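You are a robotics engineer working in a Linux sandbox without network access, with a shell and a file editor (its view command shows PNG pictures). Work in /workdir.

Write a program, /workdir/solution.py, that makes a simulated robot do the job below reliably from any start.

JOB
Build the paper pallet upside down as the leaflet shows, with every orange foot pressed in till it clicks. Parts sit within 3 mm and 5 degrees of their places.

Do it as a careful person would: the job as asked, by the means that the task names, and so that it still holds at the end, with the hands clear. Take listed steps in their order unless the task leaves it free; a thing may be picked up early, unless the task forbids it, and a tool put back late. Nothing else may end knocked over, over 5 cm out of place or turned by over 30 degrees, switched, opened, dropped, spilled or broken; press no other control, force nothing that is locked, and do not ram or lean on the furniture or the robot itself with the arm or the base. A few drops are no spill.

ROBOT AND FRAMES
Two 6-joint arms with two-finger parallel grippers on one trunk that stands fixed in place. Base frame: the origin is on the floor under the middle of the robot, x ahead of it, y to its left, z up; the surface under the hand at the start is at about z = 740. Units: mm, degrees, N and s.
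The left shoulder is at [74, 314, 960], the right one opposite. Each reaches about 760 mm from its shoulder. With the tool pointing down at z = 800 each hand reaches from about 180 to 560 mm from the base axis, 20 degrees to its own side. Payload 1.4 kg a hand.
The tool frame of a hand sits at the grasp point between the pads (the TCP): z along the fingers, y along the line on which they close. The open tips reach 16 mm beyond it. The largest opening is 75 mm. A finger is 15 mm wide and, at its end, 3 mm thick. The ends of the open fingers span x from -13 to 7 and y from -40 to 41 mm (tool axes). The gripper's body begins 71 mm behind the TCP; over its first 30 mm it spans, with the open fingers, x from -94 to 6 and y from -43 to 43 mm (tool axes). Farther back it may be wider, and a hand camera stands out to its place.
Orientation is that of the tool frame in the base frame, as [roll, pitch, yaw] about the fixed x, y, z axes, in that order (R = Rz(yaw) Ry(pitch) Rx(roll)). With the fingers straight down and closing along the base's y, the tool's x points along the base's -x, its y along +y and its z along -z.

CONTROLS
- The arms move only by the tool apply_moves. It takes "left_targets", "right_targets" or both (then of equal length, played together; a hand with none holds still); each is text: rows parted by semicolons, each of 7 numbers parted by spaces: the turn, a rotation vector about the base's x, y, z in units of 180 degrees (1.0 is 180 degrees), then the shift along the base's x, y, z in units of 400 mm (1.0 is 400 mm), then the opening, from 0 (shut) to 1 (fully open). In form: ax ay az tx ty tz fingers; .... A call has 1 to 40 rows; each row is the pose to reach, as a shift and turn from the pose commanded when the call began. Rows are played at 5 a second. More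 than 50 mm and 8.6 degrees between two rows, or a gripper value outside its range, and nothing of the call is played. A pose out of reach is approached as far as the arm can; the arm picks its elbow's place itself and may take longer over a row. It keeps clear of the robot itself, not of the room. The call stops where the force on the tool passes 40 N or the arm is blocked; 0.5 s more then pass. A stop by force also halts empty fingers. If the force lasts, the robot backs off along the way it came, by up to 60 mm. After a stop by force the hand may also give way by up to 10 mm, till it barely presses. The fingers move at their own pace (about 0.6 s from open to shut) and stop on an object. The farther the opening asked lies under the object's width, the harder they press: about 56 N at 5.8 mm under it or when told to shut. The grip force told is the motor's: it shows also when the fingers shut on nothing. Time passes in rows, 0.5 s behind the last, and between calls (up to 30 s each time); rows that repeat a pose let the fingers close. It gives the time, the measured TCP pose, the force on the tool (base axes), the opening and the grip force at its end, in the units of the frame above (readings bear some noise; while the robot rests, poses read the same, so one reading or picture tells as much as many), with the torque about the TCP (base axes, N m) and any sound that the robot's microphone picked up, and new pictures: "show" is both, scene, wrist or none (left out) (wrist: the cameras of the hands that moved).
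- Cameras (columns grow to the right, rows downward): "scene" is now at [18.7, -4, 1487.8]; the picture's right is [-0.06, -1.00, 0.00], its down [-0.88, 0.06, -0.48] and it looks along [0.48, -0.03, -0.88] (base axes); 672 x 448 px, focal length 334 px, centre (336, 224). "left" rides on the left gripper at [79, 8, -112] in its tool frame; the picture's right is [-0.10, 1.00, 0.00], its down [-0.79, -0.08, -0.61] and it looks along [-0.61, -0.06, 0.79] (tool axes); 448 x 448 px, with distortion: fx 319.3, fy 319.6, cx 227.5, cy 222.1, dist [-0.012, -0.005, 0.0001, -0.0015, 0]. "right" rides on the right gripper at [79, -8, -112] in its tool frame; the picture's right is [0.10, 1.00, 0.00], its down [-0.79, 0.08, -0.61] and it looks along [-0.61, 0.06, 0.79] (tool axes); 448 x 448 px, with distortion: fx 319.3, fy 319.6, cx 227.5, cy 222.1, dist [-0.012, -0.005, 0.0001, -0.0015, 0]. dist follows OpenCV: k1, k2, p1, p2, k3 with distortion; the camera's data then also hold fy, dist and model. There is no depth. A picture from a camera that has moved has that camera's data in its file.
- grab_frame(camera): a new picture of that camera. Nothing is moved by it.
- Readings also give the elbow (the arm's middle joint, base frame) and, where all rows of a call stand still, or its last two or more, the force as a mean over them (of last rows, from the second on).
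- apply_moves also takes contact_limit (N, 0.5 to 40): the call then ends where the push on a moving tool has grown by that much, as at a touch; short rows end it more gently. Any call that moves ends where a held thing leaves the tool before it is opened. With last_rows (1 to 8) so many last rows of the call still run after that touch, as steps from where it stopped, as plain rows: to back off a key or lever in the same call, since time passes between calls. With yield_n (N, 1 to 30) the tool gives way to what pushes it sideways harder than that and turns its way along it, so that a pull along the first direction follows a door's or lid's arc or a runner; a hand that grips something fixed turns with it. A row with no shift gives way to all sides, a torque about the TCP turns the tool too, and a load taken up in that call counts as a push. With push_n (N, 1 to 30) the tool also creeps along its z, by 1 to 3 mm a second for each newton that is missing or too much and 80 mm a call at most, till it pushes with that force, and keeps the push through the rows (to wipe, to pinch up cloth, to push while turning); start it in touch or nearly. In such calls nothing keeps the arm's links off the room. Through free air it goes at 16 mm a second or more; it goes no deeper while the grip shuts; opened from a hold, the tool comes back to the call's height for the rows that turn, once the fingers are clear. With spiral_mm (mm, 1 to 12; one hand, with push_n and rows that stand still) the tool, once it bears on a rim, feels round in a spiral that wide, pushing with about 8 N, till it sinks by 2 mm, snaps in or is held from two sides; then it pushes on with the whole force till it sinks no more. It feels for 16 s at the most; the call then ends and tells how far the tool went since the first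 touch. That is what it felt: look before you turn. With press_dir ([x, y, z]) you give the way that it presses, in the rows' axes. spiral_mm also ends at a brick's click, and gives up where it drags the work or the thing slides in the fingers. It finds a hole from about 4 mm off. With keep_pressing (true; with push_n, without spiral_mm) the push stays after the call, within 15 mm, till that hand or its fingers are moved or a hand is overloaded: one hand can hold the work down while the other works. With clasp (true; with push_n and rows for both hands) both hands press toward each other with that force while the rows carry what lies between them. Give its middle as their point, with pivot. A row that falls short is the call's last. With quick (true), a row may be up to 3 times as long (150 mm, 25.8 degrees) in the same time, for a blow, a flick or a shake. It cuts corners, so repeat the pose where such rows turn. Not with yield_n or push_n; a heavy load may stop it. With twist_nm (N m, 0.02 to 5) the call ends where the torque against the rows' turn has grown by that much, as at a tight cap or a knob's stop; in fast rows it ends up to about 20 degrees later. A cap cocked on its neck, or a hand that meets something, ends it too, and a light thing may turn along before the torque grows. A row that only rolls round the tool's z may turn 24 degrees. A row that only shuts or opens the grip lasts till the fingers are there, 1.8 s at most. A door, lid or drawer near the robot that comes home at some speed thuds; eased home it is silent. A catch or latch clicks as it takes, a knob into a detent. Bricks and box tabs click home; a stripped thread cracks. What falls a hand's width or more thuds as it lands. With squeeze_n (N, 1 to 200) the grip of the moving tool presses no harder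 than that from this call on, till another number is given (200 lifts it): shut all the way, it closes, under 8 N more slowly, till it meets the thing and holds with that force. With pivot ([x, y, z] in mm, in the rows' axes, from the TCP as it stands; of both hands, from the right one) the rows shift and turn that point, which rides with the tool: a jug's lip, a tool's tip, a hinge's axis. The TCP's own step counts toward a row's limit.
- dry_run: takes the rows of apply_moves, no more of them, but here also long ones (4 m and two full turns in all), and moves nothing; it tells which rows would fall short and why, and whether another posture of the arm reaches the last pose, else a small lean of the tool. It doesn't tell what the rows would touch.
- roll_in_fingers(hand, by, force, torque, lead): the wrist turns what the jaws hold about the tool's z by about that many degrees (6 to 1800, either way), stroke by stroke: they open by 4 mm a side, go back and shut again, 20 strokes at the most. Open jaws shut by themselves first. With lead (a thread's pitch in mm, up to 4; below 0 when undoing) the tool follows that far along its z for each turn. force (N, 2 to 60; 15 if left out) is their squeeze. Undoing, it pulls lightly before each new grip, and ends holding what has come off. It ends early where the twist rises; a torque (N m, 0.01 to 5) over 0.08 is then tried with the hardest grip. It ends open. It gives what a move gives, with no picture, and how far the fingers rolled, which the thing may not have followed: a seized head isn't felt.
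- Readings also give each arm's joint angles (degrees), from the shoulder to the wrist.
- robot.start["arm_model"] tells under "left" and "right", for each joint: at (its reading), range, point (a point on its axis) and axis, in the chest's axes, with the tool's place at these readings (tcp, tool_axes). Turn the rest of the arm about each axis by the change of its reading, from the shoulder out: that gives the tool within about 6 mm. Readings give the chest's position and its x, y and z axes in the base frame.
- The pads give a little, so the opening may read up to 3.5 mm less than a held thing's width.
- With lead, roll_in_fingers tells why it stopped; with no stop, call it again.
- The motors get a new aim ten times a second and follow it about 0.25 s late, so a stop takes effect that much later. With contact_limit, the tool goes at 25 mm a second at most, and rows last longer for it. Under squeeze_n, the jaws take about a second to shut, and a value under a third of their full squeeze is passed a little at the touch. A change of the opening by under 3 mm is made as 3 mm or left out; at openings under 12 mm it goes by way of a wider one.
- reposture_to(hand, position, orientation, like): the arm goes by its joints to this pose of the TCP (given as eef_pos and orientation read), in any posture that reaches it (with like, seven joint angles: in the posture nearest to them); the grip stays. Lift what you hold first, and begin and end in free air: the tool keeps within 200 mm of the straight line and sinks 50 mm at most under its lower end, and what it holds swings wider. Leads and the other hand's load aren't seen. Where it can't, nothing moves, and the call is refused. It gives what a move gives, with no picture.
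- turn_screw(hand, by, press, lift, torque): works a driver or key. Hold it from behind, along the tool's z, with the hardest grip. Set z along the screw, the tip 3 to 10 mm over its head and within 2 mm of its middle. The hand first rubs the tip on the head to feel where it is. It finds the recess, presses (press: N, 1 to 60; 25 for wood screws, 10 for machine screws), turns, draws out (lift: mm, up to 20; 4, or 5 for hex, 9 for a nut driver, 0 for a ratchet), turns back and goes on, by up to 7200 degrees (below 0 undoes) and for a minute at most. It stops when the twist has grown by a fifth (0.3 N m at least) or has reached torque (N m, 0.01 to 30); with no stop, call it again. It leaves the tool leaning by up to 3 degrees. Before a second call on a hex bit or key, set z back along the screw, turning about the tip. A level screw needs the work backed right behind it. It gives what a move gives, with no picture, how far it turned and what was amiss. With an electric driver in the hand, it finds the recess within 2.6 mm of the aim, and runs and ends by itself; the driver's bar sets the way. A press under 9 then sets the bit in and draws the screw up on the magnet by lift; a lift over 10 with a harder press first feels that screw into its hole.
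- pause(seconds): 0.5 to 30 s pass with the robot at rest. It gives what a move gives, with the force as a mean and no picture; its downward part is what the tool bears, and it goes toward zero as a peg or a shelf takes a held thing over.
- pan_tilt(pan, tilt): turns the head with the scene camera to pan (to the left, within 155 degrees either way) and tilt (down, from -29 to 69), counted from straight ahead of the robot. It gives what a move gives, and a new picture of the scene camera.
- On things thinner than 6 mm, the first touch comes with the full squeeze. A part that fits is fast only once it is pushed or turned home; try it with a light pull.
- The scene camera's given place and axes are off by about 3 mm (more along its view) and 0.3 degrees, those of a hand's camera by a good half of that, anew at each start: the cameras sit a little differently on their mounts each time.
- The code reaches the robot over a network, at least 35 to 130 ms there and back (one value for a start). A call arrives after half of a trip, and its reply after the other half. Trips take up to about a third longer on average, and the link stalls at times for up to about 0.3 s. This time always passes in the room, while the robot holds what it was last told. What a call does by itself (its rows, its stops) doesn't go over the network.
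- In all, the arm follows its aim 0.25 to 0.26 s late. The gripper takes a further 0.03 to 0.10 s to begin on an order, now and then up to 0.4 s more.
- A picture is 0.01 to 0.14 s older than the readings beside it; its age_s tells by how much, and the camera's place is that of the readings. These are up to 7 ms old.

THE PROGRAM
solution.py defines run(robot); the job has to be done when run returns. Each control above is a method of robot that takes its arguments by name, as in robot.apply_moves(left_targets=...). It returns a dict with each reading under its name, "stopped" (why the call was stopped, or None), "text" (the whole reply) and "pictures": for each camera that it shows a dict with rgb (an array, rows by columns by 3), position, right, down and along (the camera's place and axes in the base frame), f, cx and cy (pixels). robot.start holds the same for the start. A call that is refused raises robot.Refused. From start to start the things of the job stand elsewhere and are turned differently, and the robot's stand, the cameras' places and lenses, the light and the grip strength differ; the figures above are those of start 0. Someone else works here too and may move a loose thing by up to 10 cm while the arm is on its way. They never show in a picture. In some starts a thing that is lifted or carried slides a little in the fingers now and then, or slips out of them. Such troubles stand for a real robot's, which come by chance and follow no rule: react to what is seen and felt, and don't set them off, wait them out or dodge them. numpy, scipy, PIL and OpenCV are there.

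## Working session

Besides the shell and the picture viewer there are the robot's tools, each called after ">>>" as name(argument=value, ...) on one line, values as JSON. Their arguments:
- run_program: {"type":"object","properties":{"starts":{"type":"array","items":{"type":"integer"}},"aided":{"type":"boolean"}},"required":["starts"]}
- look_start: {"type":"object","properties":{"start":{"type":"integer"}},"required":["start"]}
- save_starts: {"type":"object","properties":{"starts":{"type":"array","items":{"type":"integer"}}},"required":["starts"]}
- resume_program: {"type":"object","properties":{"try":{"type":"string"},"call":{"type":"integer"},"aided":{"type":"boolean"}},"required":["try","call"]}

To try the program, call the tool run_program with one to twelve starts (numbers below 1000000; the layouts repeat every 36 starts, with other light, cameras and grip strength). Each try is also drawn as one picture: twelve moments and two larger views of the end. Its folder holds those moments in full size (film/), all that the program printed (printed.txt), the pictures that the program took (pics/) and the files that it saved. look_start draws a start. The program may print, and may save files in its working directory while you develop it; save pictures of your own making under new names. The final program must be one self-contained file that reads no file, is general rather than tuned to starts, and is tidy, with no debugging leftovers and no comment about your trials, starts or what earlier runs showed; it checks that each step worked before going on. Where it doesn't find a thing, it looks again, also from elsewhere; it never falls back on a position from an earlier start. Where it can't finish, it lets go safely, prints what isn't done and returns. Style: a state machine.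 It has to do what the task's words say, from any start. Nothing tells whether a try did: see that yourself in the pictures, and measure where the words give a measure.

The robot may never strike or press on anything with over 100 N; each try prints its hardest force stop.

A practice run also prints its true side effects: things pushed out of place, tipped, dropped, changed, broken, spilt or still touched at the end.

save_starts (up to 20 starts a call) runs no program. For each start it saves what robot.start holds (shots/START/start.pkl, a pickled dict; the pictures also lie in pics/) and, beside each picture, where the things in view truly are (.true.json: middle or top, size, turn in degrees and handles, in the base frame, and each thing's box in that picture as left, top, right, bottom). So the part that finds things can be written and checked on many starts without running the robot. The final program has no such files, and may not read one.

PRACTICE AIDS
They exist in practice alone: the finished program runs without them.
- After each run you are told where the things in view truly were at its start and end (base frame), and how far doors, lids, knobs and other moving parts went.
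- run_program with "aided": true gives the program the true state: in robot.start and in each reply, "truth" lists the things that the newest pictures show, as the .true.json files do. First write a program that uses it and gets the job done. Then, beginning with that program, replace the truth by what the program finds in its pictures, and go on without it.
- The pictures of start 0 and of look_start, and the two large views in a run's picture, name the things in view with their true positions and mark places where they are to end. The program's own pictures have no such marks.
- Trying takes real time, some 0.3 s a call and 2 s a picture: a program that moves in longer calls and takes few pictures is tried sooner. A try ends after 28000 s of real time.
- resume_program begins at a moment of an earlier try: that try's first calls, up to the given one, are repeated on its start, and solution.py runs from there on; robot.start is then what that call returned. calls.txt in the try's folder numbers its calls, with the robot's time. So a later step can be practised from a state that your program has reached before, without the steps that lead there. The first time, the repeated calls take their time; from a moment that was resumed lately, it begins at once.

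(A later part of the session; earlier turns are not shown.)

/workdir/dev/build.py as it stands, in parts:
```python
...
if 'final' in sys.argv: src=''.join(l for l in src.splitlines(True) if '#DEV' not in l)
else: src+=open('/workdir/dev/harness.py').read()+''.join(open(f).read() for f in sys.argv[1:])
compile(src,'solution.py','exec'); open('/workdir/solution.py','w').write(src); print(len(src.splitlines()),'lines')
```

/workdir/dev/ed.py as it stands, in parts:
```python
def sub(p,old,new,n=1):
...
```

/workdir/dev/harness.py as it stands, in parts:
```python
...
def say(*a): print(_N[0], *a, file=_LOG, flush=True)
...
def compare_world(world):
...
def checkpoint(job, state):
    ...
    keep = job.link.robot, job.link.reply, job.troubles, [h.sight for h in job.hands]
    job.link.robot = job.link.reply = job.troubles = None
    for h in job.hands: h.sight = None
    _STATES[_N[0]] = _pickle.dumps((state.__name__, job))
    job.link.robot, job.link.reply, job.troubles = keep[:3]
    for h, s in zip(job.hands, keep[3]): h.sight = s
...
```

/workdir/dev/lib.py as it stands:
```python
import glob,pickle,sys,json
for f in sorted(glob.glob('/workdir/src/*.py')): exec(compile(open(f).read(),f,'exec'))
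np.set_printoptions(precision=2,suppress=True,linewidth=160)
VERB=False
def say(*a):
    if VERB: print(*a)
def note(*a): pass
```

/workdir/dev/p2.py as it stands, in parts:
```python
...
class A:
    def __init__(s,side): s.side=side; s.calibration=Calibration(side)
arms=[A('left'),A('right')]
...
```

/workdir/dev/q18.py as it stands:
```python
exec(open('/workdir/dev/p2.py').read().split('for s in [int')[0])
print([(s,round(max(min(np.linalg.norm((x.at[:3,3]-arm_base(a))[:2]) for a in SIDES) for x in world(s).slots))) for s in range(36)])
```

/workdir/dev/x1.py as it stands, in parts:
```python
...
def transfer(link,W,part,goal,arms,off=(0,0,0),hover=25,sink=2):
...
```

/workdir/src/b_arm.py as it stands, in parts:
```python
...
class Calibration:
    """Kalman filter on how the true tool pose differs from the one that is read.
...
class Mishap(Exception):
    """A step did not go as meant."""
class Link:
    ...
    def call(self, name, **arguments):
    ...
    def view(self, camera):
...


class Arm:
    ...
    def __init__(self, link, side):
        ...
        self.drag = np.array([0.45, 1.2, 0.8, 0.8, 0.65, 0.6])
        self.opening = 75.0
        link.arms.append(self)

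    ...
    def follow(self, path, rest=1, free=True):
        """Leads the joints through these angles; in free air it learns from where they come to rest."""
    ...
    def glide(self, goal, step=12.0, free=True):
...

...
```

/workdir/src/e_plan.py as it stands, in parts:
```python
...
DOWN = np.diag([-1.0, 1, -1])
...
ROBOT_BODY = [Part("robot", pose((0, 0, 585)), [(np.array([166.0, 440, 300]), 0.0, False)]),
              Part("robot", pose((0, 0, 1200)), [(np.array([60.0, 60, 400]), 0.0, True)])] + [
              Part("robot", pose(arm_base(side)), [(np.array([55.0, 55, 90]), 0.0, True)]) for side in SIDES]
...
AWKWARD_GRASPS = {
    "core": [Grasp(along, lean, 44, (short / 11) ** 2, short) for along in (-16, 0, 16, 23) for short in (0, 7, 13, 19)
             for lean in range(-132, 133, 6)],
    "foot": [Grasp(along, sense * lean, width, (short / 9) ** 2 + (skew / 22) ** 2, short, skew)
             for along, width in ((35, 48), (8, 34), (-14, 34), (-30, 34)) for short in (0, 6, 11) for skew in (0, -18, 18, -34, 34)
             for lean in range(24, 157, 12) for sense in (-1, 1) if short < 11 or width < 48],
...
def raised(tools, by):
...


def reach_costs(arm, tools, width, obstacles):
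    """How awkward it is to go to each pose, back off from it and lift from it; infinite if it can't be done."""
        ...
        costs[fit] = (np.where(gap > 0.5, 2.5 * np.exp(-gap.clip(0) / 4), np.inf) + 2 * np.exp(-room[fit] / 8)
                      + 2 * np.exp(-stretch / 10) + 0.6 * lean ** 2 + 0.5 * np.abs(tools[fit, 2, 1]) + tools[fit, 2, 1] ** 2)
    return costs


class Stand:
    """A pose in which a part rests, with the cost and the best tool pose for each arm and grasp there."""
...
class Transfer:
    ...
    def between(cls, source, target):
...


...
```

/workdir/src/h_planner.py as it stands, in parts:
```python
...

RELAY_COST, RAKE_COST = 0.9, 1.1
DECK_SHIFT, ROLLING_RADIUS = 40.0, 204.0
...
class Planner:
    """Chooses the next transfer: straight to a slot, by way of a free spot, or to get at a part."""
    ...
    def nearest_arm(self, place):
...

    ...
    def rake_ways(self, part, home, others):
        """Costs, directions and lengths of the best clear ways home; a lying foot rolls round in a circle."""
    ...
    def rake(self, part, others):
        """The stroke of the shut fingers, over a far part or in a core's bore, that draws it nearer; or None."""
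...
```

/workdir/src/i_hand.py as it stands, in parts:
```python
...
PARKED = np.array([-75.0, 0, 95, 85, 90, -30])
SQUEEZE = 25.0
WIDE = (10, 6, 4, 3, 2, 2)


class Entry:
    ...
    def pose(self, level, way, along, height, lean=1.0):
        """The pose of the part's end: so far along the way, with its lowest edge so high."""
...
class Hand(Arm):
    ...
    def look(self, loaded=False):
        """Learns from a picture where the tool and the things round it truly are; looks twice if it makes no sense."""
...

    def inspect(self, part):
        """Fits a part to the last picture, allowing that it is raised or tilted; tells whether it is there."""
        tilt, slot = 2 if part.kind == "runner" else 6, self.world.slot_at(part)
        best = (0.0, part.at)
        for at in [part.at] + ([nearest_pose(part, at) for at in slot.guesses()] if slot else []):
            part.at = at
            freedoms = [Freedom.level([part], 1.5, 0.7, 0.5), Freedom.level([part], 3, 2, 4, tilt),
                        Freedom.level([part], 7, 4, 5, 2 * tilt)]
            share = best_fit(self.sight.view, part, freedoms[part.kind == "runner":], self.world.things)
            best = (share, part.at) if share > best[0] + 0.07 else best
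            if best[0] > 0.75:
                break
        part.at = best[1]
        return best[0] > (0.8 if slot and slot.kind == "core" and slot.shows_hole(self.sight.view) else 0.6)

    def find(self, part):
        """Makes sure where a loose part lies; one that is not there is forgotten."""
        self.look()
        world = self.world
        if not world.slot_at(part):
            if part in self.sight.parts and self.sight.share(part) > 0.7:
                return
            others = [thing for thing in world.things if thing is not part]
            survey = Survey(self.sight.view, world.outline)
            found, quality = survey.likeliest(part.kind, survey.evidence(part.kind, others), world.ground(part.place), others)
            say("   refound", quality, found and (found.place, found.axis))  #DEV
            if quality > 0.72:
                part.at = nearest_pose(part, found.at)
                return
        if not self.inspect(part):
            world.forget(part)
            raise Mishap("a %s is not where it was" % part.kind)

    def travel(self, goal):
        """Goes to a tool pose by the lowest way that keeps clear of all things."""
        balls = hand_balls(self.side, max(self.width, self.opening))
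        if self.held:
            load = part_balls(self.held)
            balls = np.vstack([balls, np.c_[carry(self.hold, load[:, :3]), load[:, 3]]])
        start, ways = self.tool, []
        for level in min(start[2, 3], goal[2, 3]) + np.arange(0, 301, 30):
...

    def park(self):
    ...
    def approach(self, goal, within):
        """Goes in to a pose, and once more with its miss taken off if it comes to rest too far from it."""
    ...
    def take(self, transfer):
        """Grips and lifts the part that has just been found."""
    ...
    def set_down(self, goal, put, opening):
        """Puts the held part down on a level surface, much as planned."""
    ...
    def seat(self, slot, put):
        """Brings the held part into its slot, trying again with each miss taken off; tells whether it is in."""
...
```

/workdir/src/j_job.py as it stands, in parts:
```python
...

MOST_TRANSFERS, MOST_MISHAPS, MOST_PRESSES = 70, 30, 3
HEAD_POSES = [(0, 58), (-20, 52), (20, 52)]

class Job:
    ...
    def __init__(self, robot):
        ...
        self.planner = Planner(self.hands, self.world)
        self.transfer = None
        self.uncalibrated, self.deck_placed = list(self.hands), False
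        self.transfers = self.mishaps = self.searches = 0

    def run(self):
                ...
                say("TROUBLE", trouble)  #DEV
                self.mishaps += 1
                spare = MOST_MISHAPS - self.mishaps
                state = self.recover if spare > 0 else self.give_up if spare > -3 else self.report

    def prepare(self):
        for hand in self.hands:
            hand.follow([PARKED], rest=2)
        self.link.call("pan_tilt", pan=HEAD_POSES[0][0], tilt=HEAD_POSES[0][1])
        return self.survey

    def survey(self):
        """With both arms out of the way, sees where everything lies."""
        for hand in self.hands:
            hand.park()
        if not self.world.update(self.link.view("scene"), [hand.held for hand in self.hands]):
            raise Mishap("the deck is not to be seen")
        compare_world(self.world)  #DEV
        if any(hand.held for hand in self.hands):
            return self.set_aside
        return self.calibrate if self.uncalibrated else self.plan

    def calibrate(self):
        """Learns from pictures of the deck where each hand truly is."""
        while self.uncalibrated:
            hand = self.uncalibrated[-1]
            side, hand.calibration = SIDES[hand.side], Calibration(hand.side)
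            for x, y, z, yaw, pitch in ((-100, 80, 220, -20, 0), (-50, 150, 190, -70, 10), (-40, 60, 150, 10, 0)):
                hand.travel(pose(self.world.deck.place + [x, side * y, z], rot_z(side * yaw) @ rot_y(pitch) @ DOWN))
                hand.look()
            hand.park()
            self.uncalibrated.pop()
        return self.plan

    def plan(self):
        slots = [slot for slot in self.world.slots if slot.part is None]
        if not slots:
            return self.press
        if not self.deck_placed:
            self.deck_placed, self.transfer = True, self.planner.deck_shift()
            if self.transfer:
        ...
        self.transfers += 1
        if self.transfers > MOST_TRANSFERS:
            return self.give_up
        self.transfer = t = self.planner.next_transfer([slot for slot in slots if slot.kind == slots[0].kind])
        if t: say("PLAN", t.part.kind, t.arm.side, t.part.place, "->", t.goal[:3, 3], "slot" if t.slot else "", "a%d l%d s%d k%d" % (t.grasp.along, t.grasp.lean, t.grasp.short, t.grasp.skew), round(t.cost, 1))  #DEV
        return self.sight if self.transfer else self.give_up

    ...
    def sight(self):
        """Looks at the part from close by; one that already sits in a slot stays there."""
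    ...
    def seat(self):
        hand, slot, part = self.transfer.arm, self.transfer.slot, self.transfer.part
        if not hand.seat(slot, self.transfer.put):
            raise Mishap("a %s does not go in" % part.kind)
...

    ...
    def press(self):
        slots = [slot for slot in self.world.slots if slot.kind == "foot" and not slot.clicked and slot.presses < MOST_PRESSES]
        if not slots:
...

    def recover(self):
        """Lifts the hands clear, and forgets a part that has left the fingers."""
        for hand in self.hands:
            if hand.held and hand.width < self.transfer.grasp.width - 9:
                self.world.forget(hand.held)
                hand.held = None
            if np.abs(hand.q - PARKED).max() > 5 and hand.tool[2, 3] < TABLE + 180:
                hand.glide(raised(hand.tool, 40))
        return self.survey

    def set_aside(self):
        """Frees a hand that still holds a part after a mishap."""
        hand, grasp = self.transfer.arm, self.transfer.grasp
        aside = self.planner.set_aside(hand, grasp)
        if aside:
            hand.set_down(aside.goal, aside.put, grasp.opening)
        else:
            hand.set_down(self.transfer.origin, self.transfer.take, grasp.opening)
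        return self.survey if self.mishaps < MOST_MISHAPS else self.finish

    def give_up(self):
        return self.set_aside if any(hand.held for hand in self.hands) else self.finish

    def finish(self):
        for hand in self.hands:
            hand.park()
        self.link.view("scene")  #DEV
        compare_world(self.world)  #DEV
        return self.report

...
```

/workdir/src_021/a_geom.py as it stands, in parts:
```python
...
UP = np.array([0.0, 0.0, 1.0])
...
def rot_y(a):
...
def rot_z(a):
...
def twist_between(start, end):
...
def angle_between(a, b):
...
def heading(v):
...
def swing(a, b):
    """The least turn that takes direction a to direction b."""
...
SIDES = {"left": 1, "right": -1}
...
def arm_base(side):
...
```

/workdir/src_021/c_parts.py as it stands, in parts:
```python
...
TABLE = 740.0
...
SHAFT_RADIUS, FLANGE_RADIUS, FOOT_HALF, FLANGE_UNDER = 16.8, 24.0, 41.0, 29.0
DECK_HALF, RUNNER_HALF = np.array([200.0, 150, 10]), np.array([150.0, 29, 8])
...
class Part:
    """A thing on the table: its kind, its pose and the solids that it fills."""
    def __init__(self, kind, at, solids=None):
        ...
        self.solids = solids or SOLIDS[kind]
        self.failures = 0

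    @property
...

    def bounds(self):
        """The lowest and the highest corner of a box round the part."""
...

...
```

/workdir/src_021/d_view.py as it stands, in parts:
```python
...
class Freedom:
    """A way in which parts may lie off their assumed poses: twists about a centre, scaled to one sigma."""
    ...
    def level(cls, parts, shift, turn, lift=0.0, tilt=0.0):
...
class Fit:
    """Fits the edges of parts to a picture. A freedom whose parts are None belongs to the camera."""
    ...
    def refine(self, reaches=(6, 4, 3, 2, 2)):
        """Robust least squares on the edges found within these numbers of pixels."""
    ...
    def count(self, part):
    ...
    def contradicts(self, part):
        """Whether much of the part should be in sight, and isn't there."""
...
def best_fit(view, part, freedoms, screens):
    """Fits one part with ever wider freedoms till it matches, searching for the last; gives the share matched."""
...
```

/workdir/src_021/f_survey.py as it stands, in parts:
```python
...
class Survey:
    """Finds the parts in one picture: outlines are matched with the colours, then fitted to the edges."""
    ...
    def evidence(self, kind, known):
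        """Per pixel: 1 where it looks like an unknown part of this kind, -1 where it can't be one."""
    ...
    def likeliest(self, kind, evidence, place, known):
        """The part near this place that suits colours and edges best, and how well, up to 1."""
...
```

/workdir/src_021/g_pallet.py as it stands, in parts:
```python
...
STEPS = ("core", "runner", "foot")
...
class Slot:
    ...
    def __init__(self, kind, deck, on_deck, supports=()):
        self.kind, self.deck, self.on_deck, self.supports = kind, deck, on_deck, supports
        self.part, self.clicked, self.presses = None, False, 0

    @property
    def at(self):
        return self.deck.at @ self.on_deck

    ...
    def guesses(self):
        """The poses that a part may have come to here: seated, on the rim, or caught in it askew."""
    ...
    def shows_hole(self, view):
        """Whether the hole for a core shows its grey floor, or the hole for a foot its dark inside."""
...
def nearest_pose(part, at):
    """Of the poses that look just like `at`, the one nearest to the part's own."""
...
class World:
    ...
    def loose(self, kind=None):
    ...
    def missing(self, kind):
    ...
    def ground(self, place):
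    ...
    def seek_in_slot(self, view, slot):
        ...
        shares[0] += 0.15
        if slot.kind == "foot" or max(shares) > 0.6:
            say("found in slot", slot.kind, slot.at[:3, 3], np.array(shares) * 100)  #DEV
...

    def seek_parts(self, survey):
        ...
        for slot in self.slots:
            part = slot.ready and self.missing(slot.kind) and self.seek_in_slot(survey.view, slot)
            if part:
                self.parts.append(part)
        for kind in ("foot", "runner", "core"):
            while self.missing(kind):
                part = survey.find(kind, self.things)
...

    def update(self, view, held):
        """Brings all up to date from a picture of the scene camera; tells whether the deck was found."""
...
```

```bash
cd /workdir && python - <<'E'
exec(open('dev/ed.py').read())
sub('src/h_planner.py','RELAY_COST, RAKE_COST = 0.9, 1.1','RELAY_COST, RAKE_COST = 0.9, 0.6')
# failed poses
sub('src/b_arm.py','''        self.opening = 75.0
''','''        self.opening, self.failed_poses = 75.0, []
''')
sub('src/e_plan.py','''tools[fit, 2, 1] ** 2)
    return costs''','''tools[fit, 2, 1] ** 2)
    for failed in arm.failed_poses:
        costs += np.exp(-(((tools - failed)[:, :3] / [0.4, 0.4, 0.4, 40]) ** 2).sum(axis=(1, 2)))
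    return costs''')
sub('dev/p2.py',"s.calibration=Calibration(side)","s.calibration=Calibration(side); s.failed_poses=[]")
# refuted slots
sub('src/g_pallet.py','''        self.part, self.clicked, self.presses = None, False, 0

    @property
    def at(self):''','''        self.part, self.clicked, self.presses = None, False, 0
        self.seen_empty = False

    @property
    def at(self):''')
sub('src/g_pallet.py','''        if slot.kind == "foot" or max(shares) > 0.6:''','''        if slot.kind == "foot" or max(shares) > (0.75 if slot.kind == "runner" else 0.6):''')
sub('src/g_pallet.py','''part = slot.ready and self.missing(slot.kind) and''','''part = slot.ready and not slot.seen_empty and self.missing(slot.kind) and''')
between('src/g_pallet.py','''        for kind in ("foot", "runner", "core"):
            while self.missing(kind):''','    def update(self','''        self.seek_loose(survey)

    def seek_loose(self, survey):
        for kind in ("foot", "runner", "core"):
            while self.missing(kind):
                part = survey.find(kind, self.things)
                if part is None:
                    break
                say("found", part.kind, part.place, part.axis, round(survey.last, 2))  #DEV
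                part.seen_from = survey.view.eye
                self.parts.append(part)

''')
sub('src/c_parts.py','''        self.failures = 0
''','''        self.failures, self.seen_from = 0, None
''')
sub('src/c_parts.py','''    def bounds(self):''','''    def propped(self):
        """The poses, higher or with one end higher, that look much alike from where the part was first seen."""
        if self.seen_from is None:
            return []
        half = self.at[:3, 0] * RUNNER_HALF[0] if self.kind == "runner" else self.axis * FOOT_HALF
        ends = [[end + (self.seen_from - end) * up / (self.seen_from - end)[2] for up in range(-20, 61, 20)]
                for end in (self.place - half, self.place + half)]
        return [pose((a + b) / 2, swing(half, b - a) @ self.at[:3, :3]) for a in ends[0] for b in ends[1]
                if abs(np.linalg.norm(b - a) / np.linalg.norm(2 * half) - 1) < 0.15]

    def bounds(self):''')
between('src/i_hand.py','    def inspect(self, part):','    def travel(self','''    def inspect(self, part):
        """Fits a part to the last picture, allowing that it is raised or tilted; tells whether it is there."""
        tilt, slot = 2 if part.kind == "runner" else 6, self.world.slot_at(part)
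        best = (0.0, part.at)
        for at in [part.at] + ([nearest_pose(part, at) for at in slot.guesses()] if slot else []):
            part.at = at
            freedoms = [Freedom.level([part], 1.5, 0.7, 0.5), Freedom.level([part], 3, 2, 4, tilt),
                        Freedom.level([part], 7, 4, 5, 2 * tilt)]
            share = best_fit(self.sight.view, part, freedoms[part.kind == "runner":], self.world.things)
            best = (share, part.at) if share > best[0] + 0.07 else best
            if best[0] > 0.75:
                break
        part.at = best[1]
        return best[0] > (0.8 if slot and slot.kind == "core" and slot.shows_hole(self.sight.view) else 0.6)

    def inspect_propped(self, part):
        """Tries whether a part lies on or against others; tells whether it was found so."""
        best = (0.6, None)
        for at in part.propped():
            guess = Part(part.kind, at)
            fit = Fit(self.sight.view, [guess], [Freedom.level([guess], 5, 4, 7, 8)],
                      [thing for thing in self.world.things if thing is not part]).refine(WIDE)
            if fit.count(guess) > 25 and guess.bottom > TABLE - 6:
                best = max(best, (fit.share(guess), guess.at), key=lambda match: match[0])
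        say("   propped", best[0], best[1] is not None and twist_between(part.at, best[1]))  #DEV
        if best[1] is not None:
            part.at, part.seen_from = best[1], None
        return best[1] is not None

    def find(self, part):
        """Makes sure where a loose part lies; one that is not there is forgotten."""
        self.look()
        world, slot = self.world, self.world.slot_at(part)
        if not slot:
            if part in self.sight.parts and self.sight.share(part) > 0.7:
                return
            others = [thing for thing in world.things if thing is not part]
            survey = Survey(self.sight.view, world.outline)
            found, quality = survey.likeliest(part.kind, survey.evidence(part.kind, others), world.ground(part.place), others)
            say("   refound", quality, found and (found.place, found.axis))  #DEV
            if quality > 0.72:
                part.at = nearest_pose(part, found.at)
                return
        if not self.inspect(part) and not self.inspect_propped(part):
            world.forget(part)
            if slot:
                slot.seen_empty = True
            raise Mishap("a %s is not where it was" % part.kind)

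    def sweep(self):
        """Looks over this side of the table from above for the missing parts, till one is found."""
        world, known = self.world, len(self.world.parts)
        for x, y, lean in SWEEP:
            place = np.array([x, y * SIDES[self.side], TABLE + 200])
            tool = pose(place, rot_z(heading(place - arm_base(self.side))) @ rot_y(-lean) @ DOWN)
            if len(world.parts) == known and np.isfinite(reach_costs(self, tool[None], self.opening, self.obstacles)[0]):
                self.travel(tool)
                self.look()
                world.seek_parts(Survey(self.sight.view, world.outline))
        self.park()

''')
sub('src/i_hand.py','WIDE = (10, 6, 4, 3, 2, 2)\n','''WIDE = (10, 6, 4, 3, 2, 2)
SWEEP = [(330, 0, 0), (480, 40, 15), (590, 150, 35), (600, 380, 35), (500, 580, 25), (420, 300, 5), (270, 560, 0), (250, 250, -10)]
''')
sub('src/i_hand.py','''        self.look()
        self.approach(part.at @ grip, 3.0)
''','''        self.look()
        if part not in self.sight.parts and Fit(self.sight.view, [part], [Freedom.level([part], 2, 2)],
                                                self.world.things).refine().contradicts(part):
            raise Mishap("a %s is gone from before the fingers" % part.kind)
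        self.approach(part.at @ grip, 3.0)
''')
sub('src/g_pallet.py','''        self.seek_loose(survey)

    def seek_loose(self, survey):
''','')
# job
sub('src/j_job.py','MOST_TRANSFERS, MOST_MISHAPS, MOST_PRESSES = 70, 30, 3','MOST_TRANSFERS, MOST_MISHAPS, MOST_SEARCHES, MOST_PRESSES = 80, 30, 4, 4')
sub('src/j_job.py','''        self.transfer = None
''','''        self.transfer = self.failed = None
''')
sub('src/j_job.py','''                self.mishaps += 1
''','''                self.failed, self.mishaps = state, self.mishaps + 1
''')
between('src/j_job.py','    def prepare(self):','    def calibrate(self):','''    def prepare(self):
        for hand in self.hands:
            hand.follow([PARKED], rest=2)
        self.link.call("pan_tilt", **HEAD_POSES[0])
        return self.survey

    def survey(self):
        """With both arms out of the way, sees where everything lies."""
        for hand in self.hands:
            hand.park()
        if not self.world.update(self.link.view("scene"), [hand.held for hand in self.hands]):
            self.link.call("pan_tilt", **HEAD_POSES[(self.mishaps + 1) % len(HEAD_POSES)])
            raise Mishap("the deck is not to be seen")
        compare_world(self.world)  #DEV
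        if any(hand.held for hand in self.hands):
            return self.set_aside
        return self.calibrate if self.uncalibrated else self.plan

    def search(self):
        """Looks again from elsewhere for the parts that are missing or seem out of reach."""
        world = self.world
        self.searches += 1
        for part in world.loose():
            world.forget(part)
        for slot in world.slots:
            slot.seen_empty = False
        for head in HEAD_POSES[::-1]:
            self.link.call("pan_tilt", **head)
            world.update(self.link.view("scene"), [])
        for hand in self.hands:
            if any(map(world.missing, STEPS)):
                hand.sweep()
        return self.plan

''')
sub('src/j_job.py','HEAD_POSES = [(0, 58), (-20, 52), (20, 52)]','HEAD_POSES = [dict(pan=0, tilt=58), dict(pan=-20, tilt=52), dict(pan=20, tilt=52)]')
sub('src/j_job.py','''        if not slots:
            return self.press
        if not self.deck_placed:''','''        if not slots or self.transfers >= MOST_TRANSFERS:
            return self.press
        if not self.deck_placed:''')
sub('src/j_job.py','''        if self.transfers > MOST_TRANSFERS:
            return self.give_up
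''','')
sub('src/j_job.py','''        return self.sight if self.transfer else self.give_up''','''        return self.sight if self.transfer else self.search if self.searches < MOST_SEARCHES else self.press''')
sub('src/j_job.py','''        if not hand.seat(slot, self.transfer.put):''','''        slot.seen_empty = False
        if not hand.seat(slot, self.transfer.put):''')
sub('src/j_job.py','''        slots = [slot for slot in self.world.slots if slot.kind == "foot" and not slot.clicked and slot.presses < MOST_PRESSES]''','''        slots = [slot for slot in self.world.slots
                 if slot.kind == "foot" and slot.part and not slot.clicked and slot.presses < MOST_PRESSES]''')
between('src/j_job.py','    def recover(self):','    def finish(self):','''    def recover(self):
        """Lifts the hands clear, forgets a part that has left the fingers, and shuns the pose that failed."""
        if self.failed in (self.sight, self.take, self.rake):
            self.transfer.arm.failed_poses.append(self.transfer.take)
        elif self.failed in (self.set_down, self.seat, self.check):
            self.transfer.arm.failed_poses.append(self.transfer.put)
        for hand in self.hands:
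            if hand.held and hand.width < self.transfer.grasp.width - 9:
                self.world.forget(hand.held)
                hand.held = None
            if np.abs(hand.q - PARKED).max() > 5 and hand.tool[2, 3] < TABLE + 180:
                hand.glide(raised(hand.tool, 40))
        return self.set_aside if self.transfer and self.transfer.arm.held and self.failed != self.set_aside else self.survey

    def set_aside(self):
        """Frees a hand that still holds a part after a mishap."""
        hand, grasp = self.transfer.arm, self.transfer.grasp
        aside = self.planner.set_aside(hand, grasp)
        if aside:
            hand.set_down(aside.goal, aside.put, grasp.opening)
        else:
            hand.set_down(self.transfer.origin, self.transfer.take, grasp.opening)
        return self.survey if self.mishaps < MOST_MISHAPS else self.press

    def give_up(self):
        """Puts down what is held, and presses the feet that are in."""
        return self.set_aside if any(hand.held for hand in self.hands) else self.press

''')
sub('dev/harness.py',"job.link.robot, job.link.reply, job.troubles = keep[:3]","job.link.robot, job.link.reply, job.troubles = keep[:3]")
sub('dev/harness.py',"    job.link.robot = job.link.reply = job.troubles = None\n","    job.link.robot = job.link.reply = job.troubles = job.failed = None\n")
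E
sed -n '/def seek_parts/,/def update/p' src/g_pallet.py; python dev/build.py && python dev/p2.py 0 19
```

```text
    def seek_parts(self, survey):
        """Looks for the missing parts: in the slots, then on the table and the deck."""
        for slot in self.slots:
            part = slot.ready and not slot.seen_empty and self.missing(slot.kind) and self.seek_in_slot(survey.view, slot)
            if part:
                self.parts.append(part)
        for kind in ("foot", "runner", "core"):
            while self.missing(kind):
                part = survey.find(kind, self.things)
                if part is None:
                    break
                say("found", part.kind, part.place, part.axis, round(survey.last, 2))  #DEV
                part.seen_from = survey.view.eye
                self.parts.append(part)

    def update(self, view, held):
2302 lines
0 11s 22 h0.5 rR-36:2.8 [12:fL(661,462)a0l0s0k0:0.8]RAKE[-52. -43.] + [15:fL(764,262)a0l0s0k0:2.4]RAKE[-48.  32.] + [19:fL(764,421)a35l36s6k-18:2.7]
19 7s 20 h0.5 cR-56:3.2 rR-18:2.1 + [18:fL(762,357)a-30l-132s11k-18:3.1]
```

```bash
cd /workdir && cat > dev/p6.py <<'E'
exec(open('/workdir/dev/p2.py').read().split('for s in [int')[0])
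for s in range(36):
    w=world(s); P=Planner(arms,w)
    for p in w.loose():
        b=arm_base(P.nearest_arm(p.place).side); d=(p.place-b)*[1,1,0]
        if np.linalg.norm(d)>665 and p.kind!='runner':
            others=[t for t in w.things if t.kind not in ('foot','core')]
            r=P.rake(p,others); st=Stand(p,arms,AWKWARD_GRASPS[p.kind],others+[p]+ROBOT_BODY); g=st.options[st.costs.argmin()][1]
            print(s,p.kind,p.place[:2].round(),'r%d a%d'%(np.linalg.norm(d),(heading(p.axis)-heading(d)+180)%360-180),[(round(c,1),round(heading(x)),int(l)) for c,x,l in P.rake_ways(p,-d,others)],'rake',r and (round(r.cost,1),'lean %d'%angle_between(r.take[:3,2],-UP),round(heading(r.goal[:3,3]-p.place))),'grasp %.1f'%st.costs.min(),(g.along,g.lean,g.short,g.skew))
E
python dev/p6.py | sed 's/np.float64//g'
```

```text
0 foot [764. 421.] r714 a-136 [((0.7), 154, 225)] rake ((2.7), 'lean 70', 154) grasp 2.3 (35, 36, 6, -18)
0 foot [764. 262.] r705 a-129 [((0.5), 146, 225)] rake ((2.3), 'lean 64', 146) grasp 3.1 (35, 36, 6, -34)
1 foot [691. 516.] r666 a125 [((0.4), -133, 225)] rake ((1.4), 'lean 58', -133) grasp 1.4 (35, 36, 6, 18)
1 core [816. 311.] r756 a0 [((0.3), -179, 90), ((0.3), 169, 90)] rake ((3.3), 'lean 70', -179) grasp inf (-16, -132, 0, 0.0)
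3 foot [681. 558.] r672 a175 [] rake None grasp 0.8 (35, 36, 0, 0)
8 foot [721. 434.] r674 a155 [] rake None grasp 0.8 (35, 36, 0, 0)
8 foot [731. 102.] r699 a15 [((2.4), 105, 45)] rake ((3.5), 'lean 58', 105) grasp 2.9 (-14, -132, 11, 18)
10 foot [723. 503.] r693 a-136 [((0.7), 161, 225)] rake ((2.2), 'lean 57', 161) grasp 1.6 (35, 36, 6, -18)
10 core [784. 305.] r724 a0 [((0.3), -180, 90), ((0.3), 168, 90)] rake ((2.8), 'lean 64', -180) grasp 2.0 (23, -60, 7, 0.0)
13 core [755. 394.] r701 a-7 [((0.3), -172, 90), ((0.3), 176, 90)] rake ((2.7), 'lean 58', -172) grasp 1.1 (23, -60, 0, 0.0)
14 foot [761. 372.] r704 a94 [((0.2), -171, 225)] rake ((2.0), 'lean 70', -171) grasp inf (35, -24, 0, 0)
16 foot [730. 336.] r670 a-1 [((0.9), 109, 225)] rake ((2.0), 'lean 52', 109) grasp 1.1 (-14, -132, 6, 0)
18 foot [725. 451.] r681 a-137 [((0.7), 156, 225)] rake ((1.8), 'lean 58', 156) grasp 1.3 (35, 36, 6, -18)
18 foot [772. 206.] r718 a-4 [((1.1), 95, 225)] rake ((2.3), 'lean 58', 95) grasp 2.3 (-30, -132, 11, 0)
19 foot [762. 357.] r704 a-28 [] rake None grasp 2.2 (-30, -132, 11, -18)
29 foot [735. 272.] r675 a-149 [((1.8), 130, 225)] rake ((2.7), 'lean 58', 130) grasp 0.9 (35, 36, 0, 0)
30 core [754. 343.] r695 a-3 [((0.3), -176, 90), ((0.3), 172, 90)] rake ((2.7), 'lean 57', -176) grasp 2.0 (23, -60, 13, 0.0)
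32 foot [686.   0.] r694 a-151 [((2.0), 106, 135)] rake ((3.2), 'lean 57', 106) grasp 1.7 (35, 36, 6, 0)
34 foot [736. 411.] r685 a65 [((0.1), 171, 225)] rake ((1.6), 'lean 64', 171) grasp 4.0 (8, -120, 11, 34)
```

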